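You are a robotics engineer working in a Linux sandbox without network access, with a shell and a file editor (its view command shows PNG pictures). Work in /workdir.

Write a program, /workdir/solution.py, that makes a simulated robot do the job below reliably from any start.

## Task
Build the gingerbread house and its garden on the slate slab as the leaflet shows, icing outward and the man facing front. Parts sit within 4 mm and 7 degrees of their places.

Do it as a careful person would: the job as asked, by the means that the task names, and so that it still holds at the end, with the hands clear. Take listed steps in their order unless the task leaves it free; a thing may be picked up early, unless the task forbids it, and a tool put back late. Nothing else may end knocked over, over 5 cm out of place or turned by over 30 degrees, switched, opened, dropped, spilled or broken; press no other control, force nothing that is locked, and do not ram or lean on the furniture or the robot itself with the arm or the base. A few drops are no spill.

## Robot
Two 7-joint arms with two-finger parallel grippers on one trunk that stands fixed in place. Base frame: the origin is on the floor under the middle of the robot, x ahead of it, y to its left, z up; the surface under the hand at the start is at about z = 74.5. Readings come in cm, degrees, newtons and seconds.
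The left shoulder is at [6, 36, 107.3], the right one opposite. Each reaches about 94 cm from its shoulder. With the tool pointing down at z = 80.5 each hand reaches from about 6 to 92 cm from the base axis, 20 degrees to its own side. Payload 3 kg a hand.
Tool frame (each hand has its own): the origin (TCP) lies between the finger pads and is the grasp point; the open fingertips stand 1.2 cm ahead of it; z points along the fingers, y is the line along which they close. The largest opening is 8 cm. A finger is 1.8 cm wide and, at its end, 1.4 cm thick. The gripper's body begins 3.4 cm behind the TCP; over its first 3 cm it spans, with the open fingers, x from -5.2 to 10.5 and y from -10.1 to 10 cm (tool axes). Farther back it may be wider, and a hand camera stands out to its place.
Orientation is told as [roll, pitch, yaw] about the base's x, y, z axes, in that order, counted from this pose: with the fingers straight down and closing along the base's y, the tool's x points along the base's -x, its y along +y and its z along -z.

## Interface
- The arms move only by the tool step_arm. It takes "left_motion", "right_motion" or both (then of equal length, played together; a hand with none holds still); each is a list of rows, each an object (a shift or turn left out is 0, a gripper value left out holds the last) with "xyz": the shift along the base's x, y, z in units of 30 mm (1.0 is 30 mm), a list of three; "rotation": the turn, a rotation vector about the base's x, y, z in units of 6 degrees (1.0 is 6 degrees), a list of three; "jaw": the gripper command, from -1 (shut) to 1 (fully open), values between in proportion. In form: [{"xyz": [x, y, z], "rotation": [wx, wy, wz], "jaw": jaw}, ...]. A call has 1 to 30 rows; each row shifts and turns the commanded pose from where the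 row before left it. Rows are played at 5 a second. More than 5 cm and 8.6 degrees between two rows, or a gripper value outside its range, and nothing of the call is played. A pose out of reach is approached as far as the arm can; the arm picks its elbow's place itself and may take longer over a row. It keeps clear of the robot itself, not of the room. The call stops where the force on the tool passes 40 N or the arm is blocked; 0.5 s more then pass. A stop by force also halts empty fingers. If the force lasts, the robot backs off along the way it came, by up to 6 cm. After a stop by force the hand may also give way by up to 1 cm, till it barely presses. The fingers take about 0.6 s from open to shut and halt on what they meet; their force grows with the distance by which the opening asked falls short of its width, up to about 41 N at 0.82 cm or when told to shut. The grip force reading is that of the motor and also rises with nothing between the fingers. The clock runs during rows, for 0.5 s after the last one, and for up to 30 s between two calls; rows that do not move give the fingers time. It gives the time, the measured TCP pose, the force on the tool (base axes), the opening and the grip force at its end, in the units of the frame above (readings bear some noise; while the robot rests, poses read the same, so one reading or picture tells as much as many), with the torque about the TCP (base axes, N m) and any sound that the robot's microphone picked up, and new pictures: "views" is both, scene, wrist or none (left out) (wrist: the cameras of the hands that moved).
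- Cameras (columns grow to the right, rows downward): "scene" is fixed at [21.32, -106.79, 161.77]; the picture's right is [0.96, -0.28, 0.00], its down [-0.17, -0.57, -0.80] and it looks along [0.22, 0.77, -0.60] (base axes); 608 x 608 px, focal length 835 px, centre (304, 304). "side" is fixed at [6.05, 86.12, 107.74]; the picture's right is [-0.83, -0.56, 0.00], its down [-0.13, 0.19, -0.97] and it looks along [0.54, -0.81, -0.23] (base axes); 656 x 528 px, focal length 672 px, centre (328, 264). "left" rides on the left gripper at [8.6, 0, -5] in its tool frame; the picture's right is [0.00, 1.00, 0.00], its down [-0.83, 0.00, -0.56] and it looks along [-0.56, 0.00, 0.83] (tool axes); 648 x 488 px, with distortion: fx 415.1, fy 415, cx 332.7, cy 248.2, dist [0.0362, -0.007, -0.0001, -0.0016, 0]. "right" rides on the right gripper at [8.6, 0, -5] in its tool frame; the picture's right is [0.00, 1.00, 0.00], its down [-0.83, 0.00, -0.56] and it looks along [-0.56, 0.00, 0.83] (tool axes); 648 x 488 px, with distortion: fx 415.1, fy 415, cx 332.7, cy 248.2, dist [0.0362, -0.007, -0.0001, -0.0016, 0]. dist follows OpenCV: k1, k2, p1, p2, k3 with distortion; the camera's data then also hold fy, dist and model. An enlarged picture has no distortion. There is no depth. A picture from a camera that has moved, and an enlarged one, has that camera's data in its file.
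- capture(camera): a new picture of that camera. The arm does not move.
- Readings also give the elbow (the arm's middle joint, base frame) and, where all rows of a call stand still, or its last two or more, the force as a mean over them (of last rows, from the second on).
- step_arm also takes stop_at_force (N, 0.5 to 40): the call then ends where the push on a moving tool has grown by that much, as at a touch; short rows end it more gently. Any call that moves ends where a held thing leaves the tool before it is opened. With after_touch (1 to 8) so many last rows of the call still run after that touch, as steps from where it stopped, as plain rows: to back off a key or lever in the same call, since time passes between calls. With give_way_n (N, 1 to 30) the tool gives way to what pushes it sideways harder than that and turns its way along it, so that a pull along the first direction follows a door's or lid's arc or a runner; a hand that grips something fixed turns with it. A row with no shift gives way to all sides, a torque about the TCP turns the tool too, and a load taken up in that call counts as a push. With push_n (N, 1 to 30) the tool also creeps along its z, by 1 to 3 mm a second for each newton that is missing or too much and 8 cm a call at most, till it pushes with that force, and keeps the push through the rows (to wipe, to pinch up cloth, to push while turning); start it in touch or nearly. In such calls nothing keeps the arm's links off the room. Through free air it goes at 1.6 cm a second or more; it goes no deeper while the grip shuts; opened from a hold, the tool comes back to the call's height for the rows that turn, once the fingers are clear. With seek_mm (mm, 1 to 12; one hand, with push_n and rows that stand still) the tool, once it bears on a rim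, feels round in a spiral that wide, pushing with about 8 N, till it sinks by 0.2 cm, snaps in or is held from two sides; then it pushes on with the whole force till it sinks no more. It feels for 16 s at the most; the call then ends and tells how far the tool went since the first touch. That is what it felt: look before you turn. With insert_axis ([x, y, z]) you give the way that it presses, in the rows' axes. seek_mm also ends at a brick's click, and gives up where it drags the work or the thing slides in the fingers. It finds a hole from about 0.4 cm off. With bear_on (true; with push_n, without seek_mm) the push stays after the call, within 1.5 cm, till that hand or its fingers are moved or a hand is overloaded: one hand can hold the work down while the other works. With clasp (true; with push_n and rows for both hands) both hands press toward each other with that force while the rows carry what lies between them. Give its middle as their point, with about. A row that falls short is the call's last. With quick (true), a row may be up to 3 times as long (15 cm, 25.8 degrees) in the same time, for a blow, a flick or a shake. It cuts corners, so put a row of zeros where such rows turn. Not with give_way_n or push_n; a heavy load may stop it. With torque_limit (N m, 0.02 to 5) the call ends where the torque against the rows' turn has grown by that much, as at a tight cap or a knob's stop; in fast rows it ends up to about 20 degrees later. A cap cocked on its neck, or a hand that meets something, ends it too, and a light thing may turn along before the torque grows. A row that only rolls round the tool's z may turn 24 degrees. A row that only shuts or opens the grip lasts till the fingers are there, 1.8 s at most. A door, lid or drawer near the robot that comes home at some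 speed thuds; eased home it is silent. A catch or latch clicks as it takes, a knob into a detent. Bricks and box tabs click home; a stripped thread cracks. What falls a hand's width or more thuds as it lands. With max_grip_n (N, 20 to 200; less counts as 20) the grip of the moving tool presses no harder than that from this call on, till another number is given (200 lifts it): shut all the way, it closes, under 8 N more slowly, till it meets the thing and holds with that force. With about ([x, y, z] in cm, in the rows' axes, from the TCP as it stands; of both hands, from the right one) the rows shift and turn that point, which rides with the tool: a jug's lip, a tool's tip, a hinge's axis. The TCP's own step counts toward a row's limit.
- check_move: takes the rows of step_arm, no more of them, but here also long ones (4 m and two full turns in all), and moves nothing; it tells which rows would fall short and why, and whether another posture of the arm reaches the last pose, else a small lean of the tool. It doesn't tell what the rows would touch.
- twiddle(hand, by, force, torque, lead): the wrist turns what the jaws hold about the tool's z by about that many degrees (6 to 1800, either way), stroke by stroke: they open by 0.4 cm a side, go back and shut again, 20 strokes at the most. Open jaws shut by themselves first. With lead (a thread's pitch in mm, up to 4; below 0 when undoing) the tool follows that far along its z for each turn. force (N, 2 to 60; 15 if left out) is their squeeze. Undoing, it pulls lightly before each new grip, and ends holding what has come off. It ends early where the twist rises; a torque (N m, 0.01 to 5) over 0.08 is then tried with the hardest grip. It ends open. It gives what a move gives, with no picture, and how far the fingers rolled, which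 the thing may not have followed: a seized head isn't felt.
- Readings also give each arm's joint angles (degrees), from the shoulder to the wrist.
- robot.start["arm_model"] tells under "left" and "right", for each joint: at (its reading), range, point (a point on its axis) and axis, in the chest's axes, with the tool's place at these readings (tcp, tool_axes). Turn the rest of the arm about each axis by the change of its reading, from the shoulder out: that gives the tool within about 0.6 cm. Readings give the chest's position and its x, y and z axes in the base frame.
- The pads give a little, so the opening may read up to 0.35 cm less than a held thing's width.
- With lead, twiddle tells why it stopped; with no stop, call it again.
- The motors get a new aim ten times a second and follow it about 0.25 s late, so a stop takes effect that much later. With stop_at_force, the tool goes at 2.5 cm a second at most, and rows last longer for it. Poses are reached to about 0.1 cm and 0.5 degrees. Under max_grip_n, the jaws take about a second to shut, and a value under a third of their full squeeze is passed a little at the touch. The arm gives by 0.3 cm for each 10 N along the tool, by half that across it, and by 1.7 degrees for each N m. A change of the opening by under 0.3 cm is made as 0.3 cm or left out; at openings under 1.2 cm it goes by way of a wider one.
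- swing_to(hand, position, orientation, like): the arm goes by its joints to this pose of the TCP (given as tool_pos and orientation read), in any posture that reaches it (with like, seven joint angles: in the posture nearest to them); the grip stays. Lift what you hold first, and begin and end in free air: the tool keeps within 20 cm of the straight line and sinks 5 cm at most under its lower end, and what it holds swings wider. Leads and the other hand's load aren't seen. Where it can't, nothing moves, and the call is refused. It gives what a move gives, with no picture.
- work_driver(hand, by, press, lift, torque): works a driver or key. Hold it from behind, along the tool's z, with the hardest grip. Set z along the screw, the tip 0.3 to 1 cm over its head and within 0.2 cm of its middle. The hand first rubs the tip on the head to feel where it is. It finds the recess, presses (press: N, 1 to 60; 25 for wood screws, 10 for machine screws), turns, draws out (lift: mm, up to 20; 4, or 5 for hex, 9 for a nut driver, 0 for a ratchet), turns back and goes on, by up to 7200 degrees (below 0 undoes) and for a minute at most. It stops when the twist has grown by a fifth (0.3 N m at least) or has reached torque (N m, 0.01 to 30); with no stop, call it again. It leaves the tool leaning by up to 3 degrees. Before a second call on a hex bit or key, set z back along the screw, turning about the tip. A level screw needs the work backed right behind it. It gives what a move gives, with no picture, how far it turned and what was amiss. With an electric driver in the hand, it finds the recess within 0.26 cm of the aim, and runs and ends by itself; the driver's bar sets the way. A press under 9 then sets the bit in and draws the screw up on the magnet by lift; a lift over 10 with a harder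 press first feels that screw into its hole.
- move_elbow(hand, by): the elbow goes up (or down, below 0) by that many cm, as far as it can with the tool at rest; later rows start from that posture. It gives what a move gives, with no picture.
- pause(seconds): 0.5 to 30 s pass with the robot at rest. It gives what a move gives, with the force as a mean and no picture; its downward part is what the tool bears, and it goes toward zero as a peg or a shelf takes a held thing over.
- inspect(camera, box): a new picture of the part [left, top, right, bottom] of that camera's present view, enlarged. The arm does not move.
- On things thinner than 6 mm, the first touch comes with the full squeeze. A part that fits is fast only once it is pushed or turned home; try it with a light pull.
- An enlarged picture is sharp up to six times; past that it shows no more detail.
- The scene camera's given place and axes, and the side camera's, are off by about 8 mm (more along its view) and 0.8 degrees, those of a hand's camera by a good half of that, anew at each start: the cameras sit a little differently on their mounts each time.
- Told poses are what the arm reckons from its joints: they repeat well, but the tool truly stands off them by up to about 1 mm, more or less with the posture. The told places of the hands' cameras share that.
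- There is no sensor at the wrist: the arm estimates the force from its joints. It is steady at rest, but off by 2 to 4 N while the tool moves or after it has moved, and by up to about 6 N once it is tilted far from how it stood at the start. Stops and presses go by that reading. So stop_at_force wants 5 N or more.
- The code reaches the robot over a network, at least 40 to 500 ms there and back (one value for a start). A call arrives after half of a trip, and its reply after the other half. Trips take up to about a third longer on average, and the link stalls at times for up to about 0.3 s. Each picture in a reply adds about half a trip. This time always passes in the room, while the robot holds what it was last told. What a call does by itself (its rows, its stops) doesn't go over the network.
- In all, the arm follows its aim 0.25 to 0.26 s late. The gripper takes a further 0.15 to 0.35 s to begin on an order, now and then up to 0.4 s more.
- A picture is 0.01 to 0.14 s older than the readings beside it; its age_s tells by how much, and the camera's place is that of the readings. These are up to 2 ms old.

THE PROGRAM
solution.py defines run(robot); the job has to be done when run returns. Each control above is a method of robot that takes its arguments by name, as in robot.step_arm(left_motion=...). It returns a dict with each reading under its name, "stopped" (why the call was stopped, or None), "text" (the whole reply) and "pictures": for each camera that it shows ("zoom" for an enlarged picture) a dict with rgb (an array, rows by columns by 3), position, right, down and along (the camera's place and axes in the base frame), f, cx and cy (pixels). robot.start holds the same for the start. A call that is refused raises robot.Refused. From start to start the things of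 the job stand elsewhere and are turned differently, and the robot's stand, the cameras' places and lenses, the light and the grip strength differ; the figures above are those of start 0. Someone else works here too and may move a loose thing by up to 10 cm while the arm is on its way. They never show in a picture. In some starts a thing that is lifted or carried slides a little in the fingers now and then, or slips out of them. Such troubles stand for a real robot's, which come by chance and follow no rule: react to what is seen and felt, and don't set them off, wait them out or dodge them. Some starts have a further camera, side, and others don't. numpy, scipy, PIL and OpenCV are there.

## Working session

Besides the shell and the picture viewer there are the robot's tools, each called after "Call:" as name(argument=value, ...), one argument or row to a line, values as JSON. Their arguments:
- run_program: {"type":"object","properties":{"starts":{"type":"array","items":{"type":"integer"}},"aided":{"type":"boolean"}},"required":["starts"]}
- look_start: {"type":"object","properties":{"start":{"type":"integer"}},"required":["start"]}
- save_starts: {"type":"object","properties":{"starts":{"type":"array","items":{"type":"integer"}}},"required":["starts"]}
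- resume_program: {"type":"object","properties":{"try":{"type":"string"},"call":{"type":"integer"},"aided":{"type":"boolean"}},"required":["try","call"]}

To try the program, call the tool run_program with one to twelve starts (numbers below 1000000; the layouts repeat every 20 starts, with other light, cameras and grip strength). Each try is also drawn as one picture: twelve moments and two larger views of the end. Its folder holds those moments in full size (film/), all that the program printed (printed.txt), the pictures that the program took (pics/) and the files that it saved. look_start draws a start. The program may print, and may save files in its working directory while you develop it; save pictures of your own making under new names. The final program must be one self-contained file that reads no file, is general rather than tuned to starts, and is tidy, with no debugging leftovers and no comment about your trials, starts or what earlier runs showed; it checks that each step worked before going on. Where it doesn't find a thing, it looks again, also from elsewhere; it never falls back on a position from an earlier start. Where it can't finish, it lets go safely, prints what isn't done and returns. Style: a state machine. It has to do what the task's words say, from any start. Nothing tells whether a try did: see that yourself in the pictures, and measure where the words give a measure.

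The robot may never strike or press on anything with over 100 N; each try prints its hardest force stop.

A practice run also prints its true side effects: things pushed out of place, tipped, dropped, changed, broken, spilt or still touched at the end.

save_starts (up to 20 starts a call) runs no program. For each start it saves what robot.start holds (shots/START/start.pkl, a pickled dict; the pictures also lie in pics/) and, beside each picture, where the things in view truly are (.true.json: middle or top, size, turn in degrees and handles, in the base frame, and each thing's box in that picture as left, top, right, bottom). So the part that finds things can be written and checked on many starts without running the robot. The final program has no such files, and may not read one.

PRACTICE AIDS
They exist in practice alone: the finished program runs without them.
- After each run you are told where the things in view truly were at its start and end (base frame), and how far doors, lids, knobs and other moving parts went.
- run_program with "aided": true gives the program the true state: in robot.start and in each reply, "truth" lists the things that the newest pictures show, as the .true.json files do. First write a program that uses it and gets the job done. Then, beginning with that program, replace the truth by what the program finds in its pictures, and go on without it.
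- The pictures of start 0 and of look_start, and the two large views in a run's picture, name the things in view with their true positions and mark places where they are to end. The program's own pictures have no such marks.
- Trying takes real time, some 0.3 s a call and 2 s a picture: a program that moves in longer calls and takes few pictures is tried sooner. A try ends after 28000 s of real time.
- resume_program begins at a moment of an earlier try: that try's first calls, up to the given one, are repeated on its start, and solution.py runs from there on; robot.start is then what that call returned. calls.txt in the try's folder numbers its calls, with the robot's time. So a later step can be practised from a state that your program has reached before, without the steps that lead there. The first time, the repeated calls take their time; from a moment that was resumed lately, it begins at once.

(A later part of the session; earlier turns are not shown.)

View /workdir/runs/025_start114/film.png

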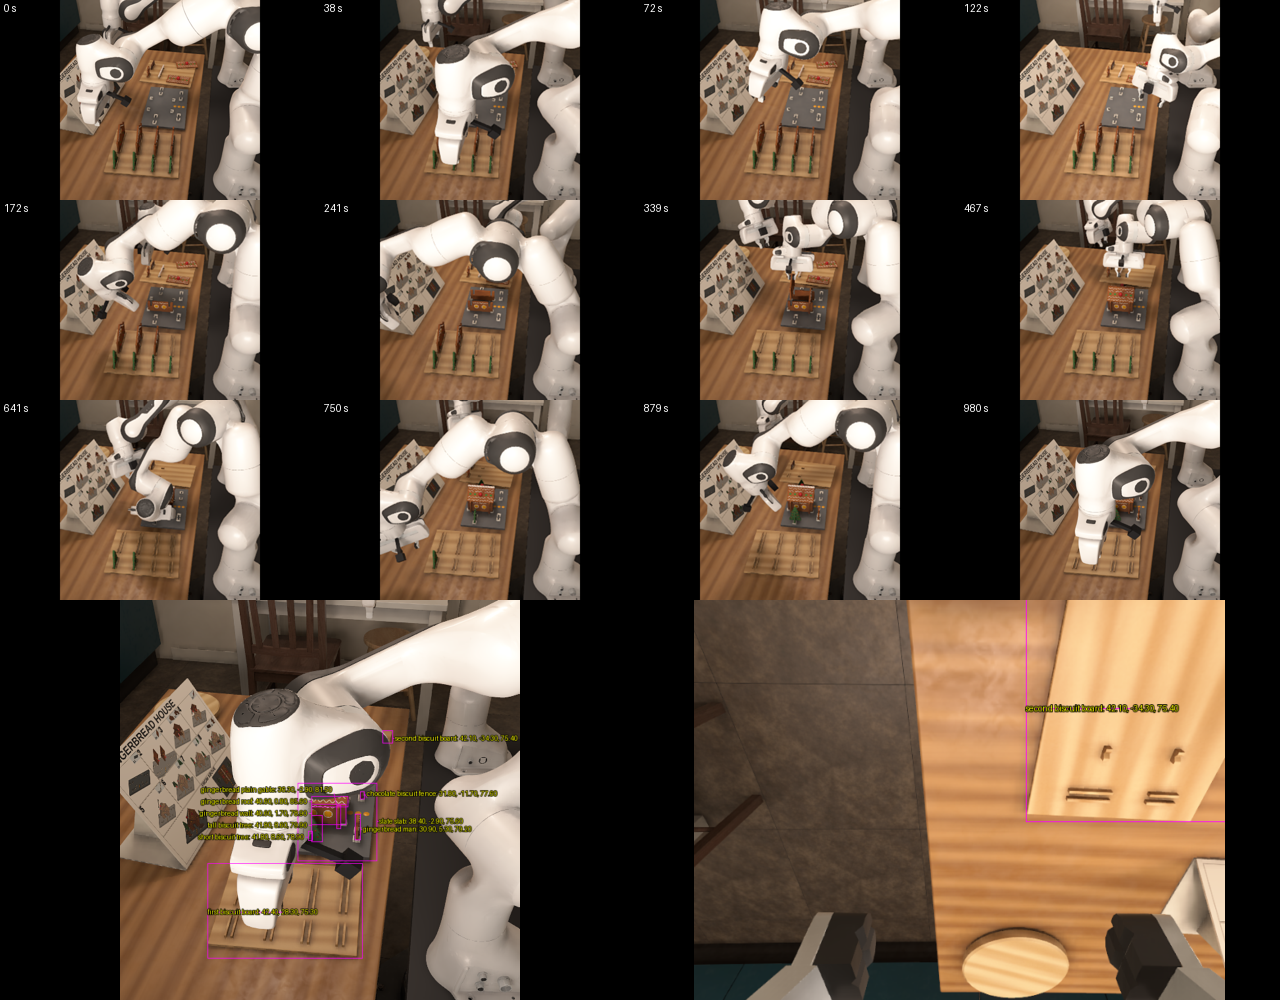

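```bash
cd /workdir; ls; wc -l src/*; cat src/e_find.py
```

```text
__pycache__
build.sh
dev
pics
runs
shots
solution.py
src
start0
   216 src/a_geometry.py
   259 src/b_shapes.py
   236 src/c_arm.py
   234 src/d_fit.py
   324 src/e_find.py
   471 src/f_plan.py
   232 src/g_shop.py
   360 src/h_job.py
  2332 total


# ---------------------------------------------------------------- finding things

DOUBTFUL, CONVINCING, CLEAR, CERTAIN = 0.25, 0.37, 0.53, 0.78
STICK_REST_HEIGHT = 1.3
# Shifts, either way, after which a part still looks much the same.
LOOK_ALIKE_SHIFTS = {**{kind: [(1.2, 0)] for kind in PLATES}, "fence": [(1.6, 0)], "roof": [(0, 1.5)],
                     "stick": [(0, length) for length in range(1, 6)]}


@dataclass
class Sighting:
    """A thing as fitted to pictures: how well they agree, from 0 to 1, and how much of it they show."""
    thing: Thing
    agreement: float
    seen: float

    @property
    def merit(self):
        return self.agreement * min(1.0, self.seen / 25)

    @property
    def weight(self):
        return (self.agreement - CONVINCING) * self.seen

    @property
    def confirmed(self):
        return self.merit > CONVINCING

    @property
    def refuted(self):
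        return self.seen > 15 and self.agreement < DOUBTFUL


def solids_of(things):
    return [solid for thing in things for solid in thing.solids()]


def blockers_for(thing, others):
    """The solids of the other things that are near enough to hide the thing."""
    return solids_of(other for other in others
                     if other is not thing and np.linalg.norm(other.middle - thing.middle) < 22 + other.shape.radius)


def colour_agreement(thing, views, blockers):
    """How well the pictures have the thing's colours where it would show them and not around it."""
    shape, hits = thing.shape, defaultdict(list)
    for view in views:
        hidden = view.cover(view.hands + [(solid, pose) for solid, pose in blockers if solid.colour == shape.colour]
                            + thing.solids())
        halo = apply(thing.pose, shape.halo)
        halo = halo[view.contains(view.project(halo)) & ~view.lookup(hidden, halo)]
        hits["halo"] += list(1 - view.lookup(view.colours[shape.colour], halo))
        for colour, spots in shape.spots.items():
            points, normals = apply(thing.pose, spots[:, 0]), spots[:, 1] @ thing.pose[:3, :3].T
            sight = unit(view.eye - points)
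            chosen = few(np.flatnonzero((sight * normals).sum(1) > 0.2), 80)
            chosen = chosen[view.shows((points + 0.25 * sight)[chosen], blockers + thing.solids(), 0.0)]
            image = view.colours[colour]
            image = image if colour == "bare" else cv2.dilate(image, disc(0.1 * view.scale))
            hits[colour] += list(view.lookup(image, points[chosen]))
    weights = [min(len(found), 16) * (0.3 if colour == "red" else 1) for colour, found in hits.items()]
    rates = [np.log(0.15 + 0.85 * np.mean(found)) if found else 0 for found in hits.values()]
    return np.exp(np.average(rates, weights=weights)) if hits[shape.colour] else 0.0


def striped_share(stick, views, blockers):
    """How much of the stick's length has its red stripes, where the pictures show it large enough for them."""
    points, axis = apply(stick.pose, np.outer(np.arange(-6.5, 6.5, 0.05), (0, 1, 0))), stick.pose[:3, 1]
    striped, judged, pitch = [np.ones(40, bool)], [np.ones(40, bool)], np.ones((1, 31))
    for view in views:
        sight = unit(view.eye - points)
        front = points + 0.5 * unit(sight - np.outer(sight @ axis, axis))
        pixels = view.project(front)
        large = np.linalg.norm(np.gradient(pixels, axis=0), axis=1) > 0.4
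        shown = large & view.shows(front + 0.3 * sight, blockers, 0.0)
        redness = -np.diff(np.log(view.sample(pixels[None], 0.6) + 6))[..., 0] - np.float32(view.cast[0])
        ground = cv2.morphologyEx(redness, cv2.MORPH_OPEN, np.ones((1, 15)))
        striped.append(cv2.dilate(np.uint8((redness - ground > 0.08) & (ground < 0.25)), pitch)[0])
        judged.append(cv2.erode(np.uint8([shown]), pitch)[0] > 0)
    return np.concatenate(striped)[np.concatenate(judged)].mean()


def refine(thing, views, things, spread):
    """Fits a thing to the pictures. The spread tells how far off it may be, along and about the base's axes."""
    blockers = blockers_for(thing, things)
    result = fit(thing.shape, thing.pose, views, spread, blockers, shift(*thing.middle))
    return sighting_of(thing.at(result.change @ thing.pose), result, views, blockers)


def sighting_of(thing, result, views, blockers):
    agreement = result.support * colour_agreement(thing, views, blockers)
    if thing.kind == "stick":
        agreement *= 0.3 + 0.7 * striped_share(thing, views, blockers)
    return Sighting(thing, agreement, result.seen)


def refine_widely(part, views, things, spread):
    """Fits a part whose iced face may have been taken for its bare one, or that may lie off along its length."""
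    def variant(change):
        return refine(part.at(part.pose @ change), views, [thing for thing in things if thing is not part], spread)

    sighting = variant(np.eye(4))
    if part.kind in PLATES and "bare" in part.shape.spots:
        reverse = variant(turn("z", 180))
        if reverse.merit > 1.2 * sighting.merit:
            return reverse
    slid = max((variant(shift(side * x, side * y)) for x, y in LOOK_ALIKE_SHIFTS[part.kind] for side in (-1, 1)),
               key=lambda rival: rival.weight)
    return slid if slid.merit > sighting.merit and slid.weight > max(sighting.weight, 0) + 5 else sighting


def refine_held(part, views, things, hand):
    """Fits a part that the fingers squeeze, and that may have slid or turned in them; the smaller slides first."""
    blockers, sightings = blockers_for(part, things), []
    usual, wide = {"stick": 0.0, "roof": 0.03}.get(part.kind, 0.05), (0.9, 0.2, 0.9, 4, 10, 4)
    starts = [(usual, 0, 0, (0.4, 0.12, 0.4, 1, 4, 1)), (usual, 0, 0, wide), (2.4 * usual, 0, 0, wide)]
    starts += [(usual, slide, angle, wide) for slide in (0.3, 1.5) for angle in (0, 20, -20, 40, -40, 65, -65)]
    for squeeze, slide, angle, spread in starts:
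        in_hand = shift(z=slide) @ turn("y", angle) @ inverse(hand) @ part.pose
        result = fit(part.shape, hand @ np.diag([1, 1 - squeeze, 1, 1]) @ in_hand, views, spread, blockers, hand)
        sightings.append(sighting_of(part.at(result.change @ hand @ in_hand), result, views, blockers))
        best = max(sightings, key=lambda sighting: sighting.merit * (1.1 if sighting is sightings[0] else 1))
        if best.merit > (CLEAR if len(sightings) < 3 else CONVINCING):
            break
    return best


def level_slab(pose):
    """The slab's pose as it lies on the table."""
    return shift(*pose[:2, 3], TABLE_HEIGHT + SLAB_THICKNESS) @ turn("z", heading(pose[:3, 0]))


def calibrate_cameras(arms, slab, views):
    """Finds the slab's exact place, and each camera's mount and colour cast, from (arm, view) pairs of the slab."""
    top = slab.shape.spots["grey"]
    top = apply(slab.pose, top[top[:, 1, 2] > 0.9, 0])
    for arm in arms:
        tints = [view.lookup(view.tint, top[view.shows(top, [])]) for owner, view in views if owner is arm]
        if len(tints) < 3:
            raise Trouble(f"the {arm.side} camera has too few views of the slab")
        arm.cast = np.median(np.concatenate(tints), axis=0)
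    records = [(arms.index(arm), view, view.pose @ inverse(arm.mount)) for arm, view in views]
    for arm, view in views:
        view.cast = arm.cast

    def misses(values, seen):
        pose, mounts = shift(*values[:2], slab.pose[2, 3]) @ turn("z", values[2]), values[3:].reshape(2, 6)
        return np.concatenate([mounts.ravel() / 0.6] + [
            difference(pose, told @ twist(mounts[index]) @ relative) / (0.06, 0.06, 0.06, 0.25, 0.25, 0.1)
            for index, told, relative in seen])

    values = np.r_[slab.pose[:2, 3], heading(slab.pose[:3, 0]), np.zeros(12)]
    for spread in ((0.7, 0.7, 0.6, 0.8, 0.8, 1.2), (0.4, 0.4, 0.4, 0.8, 0.8, 0.8)):
        sightings = [refine(slab, [view], [], spread) for _, view, _ in records]
        seen = [(index, told, inverse(view.pose) @ sighting.thing.pose)
                for (index, view, told), sighting in zip(records, sightings) if sighting.merit > DOUBTFUL]
        solution = least_squares(misses, values, args=(seen,), loss="soft_l1")
        values = solution.x
        slab.pose = shift(*values[:2], slab.pose[2, 3]) @ turn("z", values[2])
        for index, view, told in records:
            arms[index].mount = twist(values[3:].reshape(2, 6)[index])
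            view.pose = told @ arms[index].mount
    if len(seen) < len(records) - 2 or np.abs(solution.fun).max() > 10:
        raise Trouble("the pictures of the slab don't agree")


class Evidence:
    """What the colours of some pictures say for or against a kind of thing, where no known thing is."""

    def __init__(self, kind, views, known):
        self.kind, self.shape, self.views, self.maps = kind, SHAPES[kind], views, []
        main = self.shape.colour
        for view in views:
            covered = view.cover(solids_of(thing for thing in known if thing.kind not in SUPPORTS))
            alike = [thing for thing in known if thing.shape.colour == main or thing.kind.startswith("leaflet")]
            blind = view.cover(view.hands + solids_of(alike))
            blind[[0, -1]] = blind[:, [0, -1]] = True
            if main == "white":
                blind |= covered
            maps = {}
            for colour in self.shape.spots:
                image = cv2.dilate(view.colours[colour], disc(view.scale * (0.1 if colour in (main, "bare") else 0.3)))
                image = image - (0.9 if colour == "bare" else 0.4)
                maps[colour] = np.where(blind | (covered & (image < 0)), 0, image)
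            self.maps.append(maps)

    def admits(self, points, slack):
        """Which of the points may lie on the thing."""
        votes = np.array([view.lookup(cv2.dilate(maps[self.shape.colour], disc(slack * view.scale)), points)
                          for view, maps in zip(self.views, self.maps)])
        return (votes.max(0) > 0.3) & (votes.min(0) > -0.1)

    def scores(self, turns, middles):
        """How well the thing fits with these rotation matrices and places of its middle."""
        shape, total = self.shape, np.zeros(len(middles))
        turns = np.broadcast_to(turns, (len(middles), 3, 3)).transpose(0, 2, 1).astype(np.float32)
        for view, maps in zip(self.views, self.maps):
            inside = view.contains(view.project(middles), -shape.radius * view.scale)
            own, places = turns[inside], middles[inside, None]
            sight = own @ unit(view.eye - middles[inside])[..., None]
            halo = (few(shape.halo, 24) - shape.middle) @ own + places
            total[inside] -= 1.5 * view.lookup(maps[shape.colour], halo).mean(1)
            for colour, spots in shape.spots.items():
                weight, spots = (3.0, few(spots, 50)) if colour == shape.colour else (2.5 / len(maps), few(spots, 16))
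                facing = (spots[:, 1] @ sight)[..., 0] > 0.15
                hits = view.lookup(maps[colour], (spots[:, 0] - shape.middle) @ own + places)
                total[inside] += weight * (hits * facing).sum(1) / (facing.sum(1) + 1)
        return total

    def best(self, turns, middles, scores, count):
        """The best poses that differ from each other."""
        poses = []
        while len(poses) < count and len(scores) and scores.max() > 0.8:
            i = scores.argmax()
            poses.append(frame(*turns[i].T, middles[i]) @ shift(*-self.shape.middle))
            alike = (turns * turns[i]).sum((1, 2)) > 1 + 2 * np.cos(np.radians(25))
            scores = np.where(alike & (np.linalg.norm(middles - middles[i], axis=1) < 1.5), 0, scores)
        return poses


def laid_out(evidence):
    """Likely poses of a thing that stands or lies as it was laid out, each with its spread."""
    kind, shape = evidence.kind, evidence.shape
    foot = SLAB_THICKNESS if kind == "slab" else BOARD_THICKNESS + STICK_REST_HEIGHT * (kind == "stick")
    pitch, step = (1.0, 6) if kind == "slab" else (0.6, 9)
    cells = np.mgrid[15:90:pitch, -75:75:pitch, 0:1].reshape(3, -1).T + (TABLE_HEIGHT + foot) * UP
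    cells = cells[evidence.admits(cells + np.median(shape.spots[shape.colour][:, 0, 2]) * UP, 0.6)]
    middles = few(cells, 2500) + shape.middle[2] * UP
    turns = np.array([turn("z", angle)[:3, :3] for angle in range(0, 360, step)])
    scores = np.concatenate([evidence.scores(rotation, middles) for rotation in turns])
    poses = evidence.best(np.repeat(turns, len(middles), 0), np.tile(middles, (len(turns), 1)), scores, 8)
    lean = {"roof": 4.0, "slab": 1.0}.get(kind, 0.5)
    return [(pose, (0.5, 0.5, 0.3, lean, lean, 4)) for pose in poses]


def leaflet_in(view, known):
    """The leaflet that faces the robot in the picture, or None."""
    evidence = Evidence("leaflet", [view], known)
    grid = np.mgrid[55:115:1.5, -35:35:1.5, -30:31:5].reshape(3, -1).T
    turns = Rotation.from_rotvec(grid[:, 2:] * UP, degrees=True).as_matrix()
    middles = grid * (1, 1, 0) + (TABLE_HEIGHT + evidence.shape.middle[2]) * UP
    sightings = (refine(Thing("leaflet", pose), [view], known, (1.2, 1.2, 0.4, 0.5, 0.5, 3))
                 for pose in evidence.best(turns, middles, evidence.scores(turns, middles), 12))
    return next((sighting.thing for sighting in sightings if sighting.merit > CERTAIN), None)


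def tumbled(evidence):
    """Likely poses of a part that may lie in any way, found by trying many and improving the best."""
    shape, random = evidence.shape, np.random.default_rng(0)
    cells = np.mgrid[15:90:0.8, -75:75:0.8, TABLE_HEIGHT + 0.5:TABLE_HEIGHT + 15:0.8].reshape(3, -1).T
    cells = cells[evidence.admits(cells, 0.2)]
    if not len(cells):
        return []

    def rated(turns, middles):
        matrices = turns.as_matrix()
        lowest = (matrices[:, 2] @ (shape.solids[0].corners - shape.middle).T).min(1) + middles[:, 2]
        return evidence.scores(matrices, middles) - 2 * np.maximum(TABLE_HEIGHT - lowest, 0)

    count, climbers, trials = 12000, 150, 8
    half_turns = Rotation.from_rotvec(np.r_[180 * np.eye(3), np.zeros((15, 3))], degrees=True)
    flat = (Rotation.from_rotvec(random.uniform(0, 360, (count // 2, 1)) * UP, degrees=True)
            * Rotation.from_rotvec(random.choice([0, 90, 180, 270], (count // 2, 1)) * (1, 0, 0), degrees=True))
    turns = Rotation.concatenate([flat, Rotation.from_quat(random.normal(size=(count // 2, 4)))])
    middles = random.choice(cells, count) - turns.apply(0.7 * (random.choice(shape.skin, count) - shape.middle))
    scores = rated(turns, middles)
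    chosen = np.argsort(-scores)[:climbers]
    for size in np.geomspace(1.0, 0.15, 20):
        parents = np.repeat(chosen, trials)
        steps = size * random.normal(size=(len(parents), 6)) * (random.random((len(parents), 6)) < 0.6)
        flips = random.integers(len(half_turns), size=len(parents))
        steps[::trials], flips[::trials] = 0, len(half_turns) - 1
        turns = turns[parents] * Rotation.from_rotvec(20 * steps[:, 3:], degrees=True) * half_turns[flips]
        middles = middles[parents] + steps[:, :3]
        scores = rated(turns, middles)
        chosen = scores.reshape(-1, trials).argmax(1) + np.arange(0, len(scores), trials)
    poses = evidence.best(turns[chosen].as_matrix(), middles[chosen], scores[chosen], 10)
    return [(pose, (0.4, 0.4, 0.4, 5, 5, 5)) for pose in poses]


def depths(thing, other):
    """How far points of the thing's skin lie inside the other thing."""
    return -other.shape.distance(apply(inverse(other.pose) @ thing.pose, thing.shape.skin))


def overlap(thing, other):
    return (depths(thing, other) > (0.25 if other.kind in SUPPORTS else 0)).mean() > 0.15


def identify(kinds, guesses, views, known, admissible=lambda thing: True):
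    """Those of the wanted things that the pictures show, apart from the known ones; the clearest first."""
    found, kinds = [], list(kinds)
    while kinds and views:
        others, count = known + found, len(found)
        sightings = [refine(Thing(kind, pose), views, others, spread)
                     for kind in sorted(set(kinds)) for pose, spread in guesses(Evidence(kind, views, others))]
        for sighting in sorted(sightings, key=lambda sighting: -sighting.merit):
            thing = sighting.thing
            if (sighting.confirmed and thing.kind in kinds and admissible(thing)
                    and not any(overlap(thing, other) for other in known + found)):
                found.append(thing)
                kinds.remove(thing.kind)
        if len(found) == count:
            break
    return found


def board_under(kind, parts, views):
    """The board, found by the parts that stand in their places on it and by its edges; or None."""
    pairs = [(part.pose[:3, 3] * (1, 1, 0), np.array([x, y, 0]))
             for part in parts for name, x, y in BOARDS[kind] if name == part.kind]
    options = []
    for (a, own_a), (b, own_b) in combinations(pairs, 2):
        pose = shift(*a) @ turn("z", heading(b - a) - heading(own_b - own_a)) @ shift(*-own_a)
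        count = sum(np.linalg.norm(apply(pose, own) - point) < 0.5 for point, own in pairs)
        options += [(count + np.linalg.norm(b - a) / 100, pose)] if count > 1 else []
    if not options:
        return None
    found = Thing(kind, moved(max(options, key=lambda option: option[0])[1], (TABLE_HEIGHT + BOARD_THICKNESS) * UP))
    spread = (0.2, 0.2, 0.02, 0.02, 0.02, 0.7)
    result = fit(found.shape, found.pose, views, spread, blockers_for(found, parts), found.pose)
    return found.at(result.change @ found.pose)
```

```bash
cd /workdir; cat src/g_shop.py
```

```text
# ---------------------------------------------------------------- the table and what is on it

NEAR, ALIGNED = 0.3, 4.5
TALLEST_PART = 13.0


@dataclass(eq=False)
class Step:
    """One part to be set in: its place in the slab's frame, and the height above it at which it first touches."""
    name: str
    kind: str
    place: np.ndarray
    engagement: float = CLIP_HEIGHT


def leaflet_steps():
    steps = [Step(f"{side} wall", "wall", WALL_PLACES[side]) for side in SIDES]
    steps += [Step("door gable", "door gable", shift(y=-2), 6.0),
              Step("plain gable", "plain gable", shift(y=7) @ turn("z", 180), 6.0)]
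    steps += [Step(f"{side} roof", "roof", ROOF_PLACES[side]) for side in SIDES]
    steps += [Step("candy stick", "stick", STICK_PLACE, 1.0)]
    for kind, yaw, engagement in (("short tree", 0, CLIP_HEIGHT), ("tall tree", 90, 6.0)):
        # The far side comes first, so that it gets the nearer of two like parts.
        steps += [Step(f"{side} {kind}", kind, TREE_PLACES[side] @ turn("z", yaw), engagement)
                  for side in ("right", "left")]
    return steps + [Step("man", "man", MAN_PLACE), Step("fence", "fence", FENCE_PLACE)]


def is_at(part, place, distance=NEAR, angle=ALIGNED):
    """Whether the part is within so many cm and degrees of the place."""
    if part.kind == "stick":
        turned = np.degrees(np.arccos(min(1.0, abs(part.pose[:3, 1] @ place[:3, 1]))))
    else:
        turned = min(gap(part.pose, pose)[1] for pose in equivalents(part.kind, place))
    return turned < angle and np.linalg.norm(part.middle - apply(place, part.shape.middle)) < distance


def rests_on(upper, lower):
    return upper.middle[2] > lower.middle[2] and depths(upper.at(moved(upper.pose, -0.6 * UP)), lower).max() > 0.2


class Workshop:
    """What is known of the things on the table, and how the arms get about among them and look at them."""

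    def __init__(self, robot):
        self.robot = robot
        self.arms = [Arm(robot, side) for side in SIDES]
        self.steps = leaflet_steps()
        self.slab, self.fixtures, self.parts = None, [], []
        self.dismissed = []

    # ---- what is known

    def things(self, but=None):
        return [thing for thing in [self.slab] + self.fixtures + self.parts if thing and thing is not but]

    def missing(self):
        """The kinds of the parts whose whereabouts are unknown."""
        return list((Counter(step.kind for step in self.steps) - Counter(part.kind for part in self.parts)).elements())

    def target(self, step):
        return self.slab.pose @ step.place

    def placed(self, step):
        """The part that is in this step's place, or None."""
        return next((part for part in self.parts if part.kind == step.kind and is_at(part, self.target(step))), None)

    def dismiss(self, part):
        """Forgets a part that proved of no use, so that it is looked for anew."""
        self.parts.remove(part)
        self.dismissed.append(part)

    def loose(self):
        placed = [self.placed(step) for step in self.steps]
        return [part for part in self.parts if part not in placed]

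    @property
    def holder(self):
        return next((arm for arm in self.arms if arm.held), None)

    def other(self, arm):
        return self.arms[arm is self.arms[0]]

    def free_arms(self, point):
        """The arms that hold nothing, the one nearest to the point first."""
        return sorted((arm for arm in self.arms if not arm.held),
                      key=lambda arm: np.linalg.norm(point - arm.chain.shoulder))

    # ---- getting about

    def try_travel(self, arm, goal):
        if np.allclose(arm.aim, goal, atol=0.01):
            return True
        floor = TABLE_HEIGHT + TALLEST_PART if self.missing() else BOARD_CLEARANCE
        for refusals in range(4):
            ways = routes(arm, self.other(arm), goal, self.things(but=arm.held), floor)
            way = next(islice(ways, refusals, None), None)
            if way is None:
                break
            start, end, joints = way
            if not arm.move(start, 2.0):
                raise Trouble(f"the {arm.side} hand was stopped on its way up")
            if arm.swing(end, joints):
                if not arm.move(goal, 1.0, stop_at_force=12):
                    raise Trouble(f"the {arm.side} hand was stopped on its way down")
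                return True
        return False

    def park(self, arm):
        return not arm.held and any(self.try_travel(arm, shift(x, y * arm.chain.outward, 110) @ FINGERS_DOWN)
                                    for x, y in ((36, 55), (42, 42), (48, 30)))

    def travel(self, arm, goal):
        """Goes to the pose by a clear way, with the other arm moved aside if need be. False where there is none."""
        return arm.chain.solve(goal) is not None and (
            self.try_travel(arm, goal) or any(self.park(aside) and self.try_travel(arm, goal)
                                              for aside in (self.other(arm), arm, self.other(arm))))

    def go(self, arm, goal):
        if not self.travel(arm, goal):
            arm.dead_ends.append(goal)
            raise Trouble(f"the {arm.side} arm finds no clear way")

    # ---- looking

    def photo(self, arm, box=None):
        if box is None:
            picture = self.robot.capture(camera=arm.side)["pictures"][arm.side]
        else:
            picture = self.robot.inspect(camera=arm.side, box=box)["pictures"]["zoom"]
        fingers = [(solid, arm.pose) for solid in finger_solids(round(arm.opening, 2))]
        return View(picture, arm.camera_pose(picture), fingers + self.other(arm).solids(), arm.cast)

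    def anchor(self, views):
        """Corrects the common pose of these pictures by the slab in them, and gives the sighting of it."""
        sighting = refine(self.slab, views, self.things(), (0.12, 0.12, 0.12, 0.1, 0.1, 0.15))
        for view in views if sighting.confirmed else []:
            view.pose = self.slab.pose @ inverse(sighting.thing.pose) @ view.pose
        return sighting

    def close_up(self, arm, thing):
        """An enlarged picture of the thing, and the sighting of the slab that goes with it."""
        whole = self.photo(arm)
        pixels = whole.project(apply(thing.pose, thing.shape.skin))
        extent = np.ptp(pixels, axis=0) + 5 * whole.focal / np.linalg.norm(thing.middle - whole.eye)
        size = whole.size * np.clip((extent / whole.size).max(), 0.25, 1.0)
        corner = np.clip((pixels.min(0) + pixels.max(0) - size) / 2, 0, whole.size - size)
        enlarged = self.photo(arm, [int(value) for value in (*corner, *(corner + size))])
        return enlarged, self.anchor([whole, enlarged])

    def both_views(self, arm, thing):
        """The pictures of a thing at this arm's fingers: its own, and a close one from the other hand."""
        own = self.photo(arm)
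        beside, slab = self.close_up(self.other(arm), thing)
        if self.anchor([own]).refuted and slab.refuted:
            raise Trouble("the slab is not where it was")
        return [own, beside]

    def vantages(self, thing, descent=0.0):
        """Brings a free hand's camera to one good view of the thing after another, and yields its arm."""
        sights = []
        for arm in self.free_arms(thing.middle):
            other = self.other(arm)
            if np.linalg.norm(other.pose[:2, 3] - thing.middle[:2]) < 25:
                self.park(other)
            for tool in viewpoints(arm, other, thing, self.things(but=thing), descent)[:30]:
                sight = unit((tool @ CAMERA_PLACE)[:3, 3] - thing.middle)
                if len(sights) < 3 and all(sight @ earlier < 0.85 for earlier in sights) and self.travel(arm, tool):
                    sights.append(sight)
                    yield arm

    def look_around(self, point):
        """Pictures of the table round a point, from up to four sides."""
        views, azimuths = [], [0, 110, -110, 55, -55, 180]
        centre = np.r_[point[:2], TABLE_HEIGHT + 4]
        for arm in self.free_arms(centre):
            if len(views) < 3:
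                self.park(self.other(arm))
                for azimuth in list(azimuths):
                    directions = product((40, 33), azimuth + np.array([0, 20, -20]), (55, 67, 45))
                    tools = stations(arm, self.other(arm), centre, self.things(), directions)
                    if len(views) < 4 and any(self.travel(arm, tool) for tool, _ in islice(tools, 4)):
                        views.append(self.photo(arm))
                        azimuths.remove(azimuth)
        return views

    def follow_slab(self, views):
        """Finds the slab anew after it has been moved, and with it all that stands on it."""
        riders = [part for part in self.parts if part not in self.loose()]
        for slab in identify(["slab"], laid_out, views, self.fixtures + self.loose()):
            change = level_slab(slab.pose) @ inverse(self.slab.pose)
            for thing in [self.slab] + riders:
                thing.pose = change @ thing.pose

    def find_boards(self, views):
        for found in filter(None, (board_under(kind, self.loose(), views) for kind in BOARDS)):
            self.fixtures = [thing for thing in self.fixtures if thing.kind != found.kind] + [found]

    def find_missing(self, views):
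        def in_place(evidence):
            return [(self.target(step), (0.3, 0.3, 0.3, 3, 3, 3))
                    for step in self.steps if step.kind == evidence.kind and not self.placed(step)]

        def anyhow(evidence):
            return in_place(evidence) + laid_out(evidence) + tumbled(evidence)

        def admissible(thing):
            return sum(thing.kind == other.kind and is_at(thing, other.pose, 1.0, 15) for other in self.dismissed) < 3

        self.parts[:0] = identify(self.missing(), anyhow, views, self.things(), admissible)

    def take_stock(self, views):
        """Checks all things against the pictures, and finds again those that are gone from where they were."""
        slabs = [self.anchor([view]) for view in views]
        if sum(slab.refuted for slab in slabs) > sum(slab.confirmed for slab in slabs):
            self.follow_slab(views)
        self.find_missing(views)
        count, held = len(self.parts), [arm.held for arm in self.arms]
        for part in sorted(self.parts, key=lambda part: -part.middle[2]):
            placed = filter(None, map(self.placed, self.steps))
            if part in held or any(rests_on(upper, part) for upper in placed):
                continue
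            sighting = refine_widely(part, views, self.things(), (0.3, 0.3, 0.2, 2, 2, 2))
            if sighting.refuted:
                self.parts.remove(part)
            elif sighting.confirmed and not is_at(sighting.thing, part.pose, 0.25, 3):
                part.pose = sighting.thing.pose
        if len(self.parts) < count:
            self.find_missing(views)
            self.find_boards(views)
```

```bash
cd /workdir; cat src/h_job.py
```

```text
# ---------------------------------------------------------------- the job

class Builder(Workshop):
    """The state machine. Each state is a method that returns the next state."""

    HOVER = 1.8
    SLACK = 0.2
    STATES_PER_STEP = 90

    def __init__(self, robot):
        super().__init__(robot)
        self.step = self.part = self.plan = None
        self.in_the_way = False
        self.tried_grips = []
        self.setbacks = 0

    def run(self):
        state, effort = self.find_slab, Counter()
        while state:
            effort[self.step] += 1
            try:
                state = self.give_up() if effort[self.step] > self.STATES_PER_STEP else state()
            except Trouble as trouble:
                print(f"Trouble: {trouble}")
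                self.setbacks += 1
                if isinstance(trouble, Slipped):
                    self.parts.remove(trouble.part)
                state = self.recover

    # ---- helpers of the states

    def planner(self):
        return Planner(self.arms, self.part, self.target(self.step), self.step.engagement + self.HOVER,
                       self.things(but=self.part), self.tried_grips)

    def held_grip(self):
        return Grip(self.part.kind, inverse(self.holder.in_hand), self.holder.opening)

    def hover(self, height):
        """The tool's pose that has the part so high above its goal."""
        return moved(self.plan.goal, height * UP) @ inverse(self.holder.in_hand)

    def height_to_go(self):
        return self.part.middle[2] - self.part.at(self.plan.goal).middle[2]

    def will_settle(self):
        """Whether the held part is right over its place, and so low that it is guided there once it is let go."""
        height = self.height_to_go()
        return (height < min(self.step.engagement - 0.2, 0.8)
                and is_at(self.part, moved(self.plan.goal, height * UP), 0.4, 4.0))

    def glance(self, arm):
        """Corrects the part's pose by the picture of the hand that is about to take it."""
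        sighting = refine(self.part, [self.photo(arm)], self.things(), (0.25, 0.25, 0.12, 0.7, 0.7, 1.5))
        if sighting.refuted or sighting.seen > 150 and not sighting.confirmed:
            raise Trouble(f"the {self.part.kind} is no longer where it was")
        if sighting.confirmed:
            self.part.pose = sighting.thing.pose

    def approach(self, opening):
        """Brings the plan's hand to just short of the part, and looks at it from there."""
        arm, tool = self.plan.arm, self.part.pose @ self.plan.grip.pose
        arm.set_jaws(opening)
        self.go(arm, tool @ shift(z=-(STAND_OFF if self.holder else APPROACH)))
        arm.retreat = arm.aim
        if not arm.move(tool @ shift(z=-APPROACH), stop_at_force=9):
            raise Trouble(f"the {arm.side} hand was stopped short of the {self.part.kind}")
        self.glance(arm)

    def measure_held(self):
        """Finds how the part sits in the fingers, and gives the sighting of it."""
        arm = self.holder
        sighting = refine_held(self.part, self.both_views(arm, self.part), self.things(), arm.pose)
        if sighting.confirmed:
            arm.hold(self.part, sighting.thing.pose)
        return sighting

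    def watch_held(self, descent=0.0):
        """Brings the free hand's camera to where it sees the held part; False where it does from nowhere."""
        return any(self.measure_held().confirmed for _ in self.vantages(self.part, descent))

    # ---- states: getting to know the table

    def find_slab(self):
        for y, arm in product((0, 25, -25), self.arms):
            if self.travel(arm, looking((50, y, TABLE_HEIGHT), 48, -20 * arm.chain.outward, 68)):
                for slab in identify(["slab"], laid_out, [self.photo(arm)], []):
                    self.slab = slab.at(level_slab(slab.pose))
                    self.fixtures = [Thing("leaflet zone", shift(*self.slab.pose[:3, 3]))]
                    return self.calibrate
        print("The slab is not to be seen.")
        return self.finish

    def calibrate(self):
        views, directions = [], ((38, -100, 50), (21, -120, 75), (21, -30, 55), (21, 60, 80), (40, 30, 60))
        for arm in self.arms:
            for distance, azimuth, elevation in directions:
                if self.travel(arm, looking(self.slab.middle, distance, azimuth * arm.chain.outward, elevation)):
                    views.append((arm, self.photo(arm)))
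            self.park(arm)
        calibrate_cameras(self.arms, self.slab, views)
        return self.find_leaflet

    def find_leaflet(self):
        for azimuth, arm in product((25, 10), self.arms):
            if self.travel(arm, looking(self.slab.middle + (32, 0, 10), 54, -azimuth * arm.chain.outward, 36)):
                found = leaflet_in(self.photo(arm), [self.slab])
                if found:
                    self.fixtures = [found]
                    break
        return self.survey

    def survey(self):
        views = []
        for arm, side in zip(self.arms, SIDES.values()):
            board, count = apply(self.slab.pose, (32 * side, 1, 2)), len(views)
            for azimuth, elevation in ((0, 48), (45, 58), (0, 58), (-30, 60), (0, 70)):
                if len(views) < count + 2 and self.travel(arm, looking(board, 42, azimuth * side, elevation)):
                    views.append(self.photo(arm))
        self.parts = sorted(identify(self.missing(), laid_out, views, self.things()), key=lambda part: part.middle[0])
        self.find_boards(views)
        return self.scan if self.missing() else self.choose

    def scan(self):
        """Looks all over the table for the parts that are missing."""
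        for x, y in ((-32, 0), (32, 0), (0, 0), (-20, 18), (20, 18), (-50, 8), (50, 8)):
            if self.missing():
                self.take_stock(self.look_around(apply(self.slab.pose, (x, y, 0))))
        if self.step and not any(part.kind == self.step.kind for part in self.loose()) and not self.placed(self.step):
            print(f"The {self.step.name} is not to be seen.")
            return self.finish
        return self.choose

    def search(self):
        """Looks round the place where something has happened."""
        self.take_stock(self.look_around((self.part or self.slab).middle))
        return self.choose

    # ---- states: taking a part

    def choose(self):
        """Selects the next step and its part, or else a part that lies on that one or in its place."""
        if self.holder:
            return self.carry if self.setbacks < 3 else self.put_down
        self.step = next((step for step in self.steps if not self.placed(step)), None)
        if not self.step:
            return self.review
        loose = self.loose()
        wanted = next((part for part in loose if part.kind == self.step.kind), None)
        if not wanted:
            return self.scan
        place = wanted.at(self.target(self.step))
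        hindering = [part for part in self.parts if part is not wanted
                     and (rests_on(part, wanted) or part in loose and depths(place, part).max() > 0.1)]
        self.in_the_way = bool(hindering)
        self.part = max(hindering, key=lambda part: part.middle[2], default=wanted)
        return self.locate

    def locate(self):
        """Measures the part closely."""
        part, sightings = self.part, []
        lean = 1.5 if part.kind in PLATES and part.pose[2, 2] > 0.999 else 3.0
        for arm in self.vantages(part):
            view, _ = self.close_up(arm, part)
            sightings.append(refine_widely(part, [view], self.things(), (0.35, 0.35, lean / 12, lean, lean, 3)))
            if sightings[-1].confirmed:
                part.pose = sightings[-1].thing.pose
                break
        if all(sighting.refuted for sighting in sightings):
            self.dismiss(part)
            raise Trouble(f"the {part.kind} is not seen where it was")
        return self.choose if self.placed(self.step) else self.decide

    def decide(self):
        """Plans how to take the part; where there is no way, or it has failed again and again, how to drag it."""
        planner = self.planner()
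        self.plan = not self.in_the_way and (planner.transfer() or planner.relay()) or planner.fetch()
        if not self.plan or self.setbacks > 3:
            drag = dragging(self.part, self.arms, self.slab, self.things(but=self.part))
            if drag:
                self.plan = drag
                return self.drag
        if not self.plan:
            self.dismiss(self.part)
            raise Trouble(f"no grip fits the {self.part.kind}")
        return self.reach

    def drag(self):
        arm, part = self.plan.arm, self.part
        change = self.plan.goal @ inverse(part.pose)
        self.approach(0)
        if not arm.move(part.pose @ self.plan.grip.pose @ shift(z=-0.6), 0.5, stop_at_force=9):
            raise Trouble(f"the fingers met something at the {part.kind}")
        arm.drag(change)
        self.parts.remove(part)
        self.setbacks = 0
        return self.search

    def reach(self):
        self.tried_grips.append(self.plan.grip)
        self.approach(opening_for(self.plan.grip.width, GRASP_PLAY))
        return self.grasp

    def grasp(self):
        arm, grip, part = self.plan.arm, self.plan.grip, self.part
        tool = part.pose @ grip.pose
        if arm.move(tool @ shift(z=0.5 - APPROACH)):
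            arm.move(tool, 0.5, stop_at_force=9)
        if gap(arm.pose, tool)[0] > 0.35:
            raise Trouble(f"the fingers met something at the {part.kind}")
        self.glance(arm)
        if gap(part.pose @ grip.pose, tool)[0] > 0.5:
            raise Trouble(f"the {part.kind} has shifted")
        arm.set_jaws(0)
        if not max(grip.width - 0.6, EMPTY) < arm.opening < grip.width + 0.4:
            arm.set_jaws(opening_for(grip.width, GRASP_PLAY))
            raise Trouble(f"the fingers did not close on the {part.kind}")
        return self.take_over if self.holder else self.lift

    def lift(self):
        arm, part = self.plan.arm, self.part
        arm.hold(part, arm.pose @ inverse(self.plan.grip.pose))
        if not arm.move(moved(arm.aim, 2.5 * way_out(part, self.things(but=part))), 0.5, stop_at_force=15):
            arm.let_go(APPROACH)
            raise Trouble(f"the {part.kind} does not come free")
        self.setbacks = 0
        return self.carry

    # ---- states: passing a part to the other hand

    def present(self):
        giver = self.holder
        plan = self.planner().handover(giver, self.held_grip())
        if not plan:
            return self.put_down
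        self.go(giver, plan.goal @ inverse(giver.in_hand))
        if not self.watch_held():
            return self.put_down
        self.plan = self.planner().handover(giver, self.held_grip(), self.part.pose)
        return self.reach if self.plan else self.present

    def take_over(self):
        giver, taker = self.holder, self.plan.arm
        giver.let_go(STAND_OFF)
        taker.hold(self.part, taker.pose @ inverse(self.plan.grip.pose))
        if not giver.withdraw():
            raise Trouble(f"the {giver.side} hand does not come free")
        self.park(giver)
        return self.carry

    # ---- states: setting a part in

    def carry(self):
        if self.in_the_way:
            return self.put_down
        self.plan = self.planner().setting(self.holder, self.held_grip(), self.SLACK)
        if not self.plan:
            return self.present
        height = self.step.engagement + self.HOVER
        self.go(self.holder, self.hover(height))
        return self.align if self.watch_held(height) else self.put_down

    def align(self):
        """Brings the part right above its place, by how it has been seen to sit in the fingers."""
        arm, height = self.holder, self.step.engagement + self.HOVER
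        distance, angle = gap(arm.pose, self.hover(height))
        settled = distance < 0.35 and angle < 2.5
        if not settled:
            self.plan = self.planner().setting(arm, self.held_grip(), self.SLACK)
            if not self.plan or gap(arm.pose, self.hover(height))[1] > 20:
                return self.carry
        if not arm.move(self.hover(height), 0.5, stop_at_force=10):
            raise Trouble(f"the {self.part.kind} met something above its place")
        if settled:
            return self.insert
        return self.align if self.measure_held().confirmed else self.carry

    def insert(self):
        arm, drop = self.holder, self.plan.drop
        arm.retreat = arm.aim
        for force in (7, 12):
            now = self.height_to_go()
            stages = [(now + 0.1, 0.25), (self.step.engagement - 0.6, 0.25), (drop + 0.5, 0.4), (drop, 0.12)]
            for height, pace in stages:
                if drop <= height <= now + 0.1:
                    now = height - 0.1
                    if not arm.move(self.hover(height), pace, stop_at_force=force):
                        break
            if not self.measure_held().refuted and self.will_settle():
                return self.release
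        raise Trouble(f"the {self.part.kind} does not go in")

    def release(self):
        arm = self.holder
        arm.let_go(APPROACH)
        self.part.pose = self.plan.goal
        if not arm.withdraw():
            raise Trouble(f"the {arm.side} hand does not come free")
        return self.check

    def check(self):
        views = self.both_views(self.plan.arm, self.part)
        sighting = refine_widely(self.part, views, self.things(), (0.25, 0.25, 0.25, 2.5, 2.5, 2.5))
        if sighting.confirmed:
            self.part.pose = sighting.thing.pose
        if not (sighting.confirmed and self.placed(self.step)):
            raise Trouble(f"the {self.step.name} is not seen in its place")
        print(f"The {self.step.name} is in its place.")
        for lessons in [self.tried_grips, self.dismissed] + [arm.dead_ends for arm in self.arms]:
            lessons.clear()
        return self.choose

    def review(self):
        """Looks at the finished work from all sides."""
        self.part = None
        self.take_stock(self.look_around(self.slab.middle))
        return self.finish if all(map(self.placed, self.steps)) else self.choose

    # ---- states: after trouble, and at the end

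    def recover(self):
        reply = self.robot.pause(seconds=3)
        for arm in self.arms:
            arm.read(reply)
        for arm in self.arms:
            arm.withdraw()
        return self.search if self.parts else self.find_slab

    def put_down(self):
        """Lays the held part on a free spot of the table, or where it is if none can be reached."""
        arm = self.holder
        for tool in islice(free_spots(arm, self.slab, self.things(but=arm.held)), 6):
            if self.travel(arm, tool):
                break
        arm.set_down()
        return self.search

    def give_up(self):
        with suppress(Trouble):
            for arm in self.arms:
                arm.withdraw()
            if self.holder:
                self.put_down()
        return self.finish()

    def finish(self):
        for arm in self.arms:
            with suppress(Trouble):
                if arm.held:
                    arm.set_down()
            with suppress(Trouble):
                self.park(arm)
        left = [step.name for step in self.steps if not (self.slab and self.placed(step))]
        print(f"Not done: {', '.join(left)}." if left else "The house and its garden are built.")


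def run(robot):
    Builder(robot).run()
```

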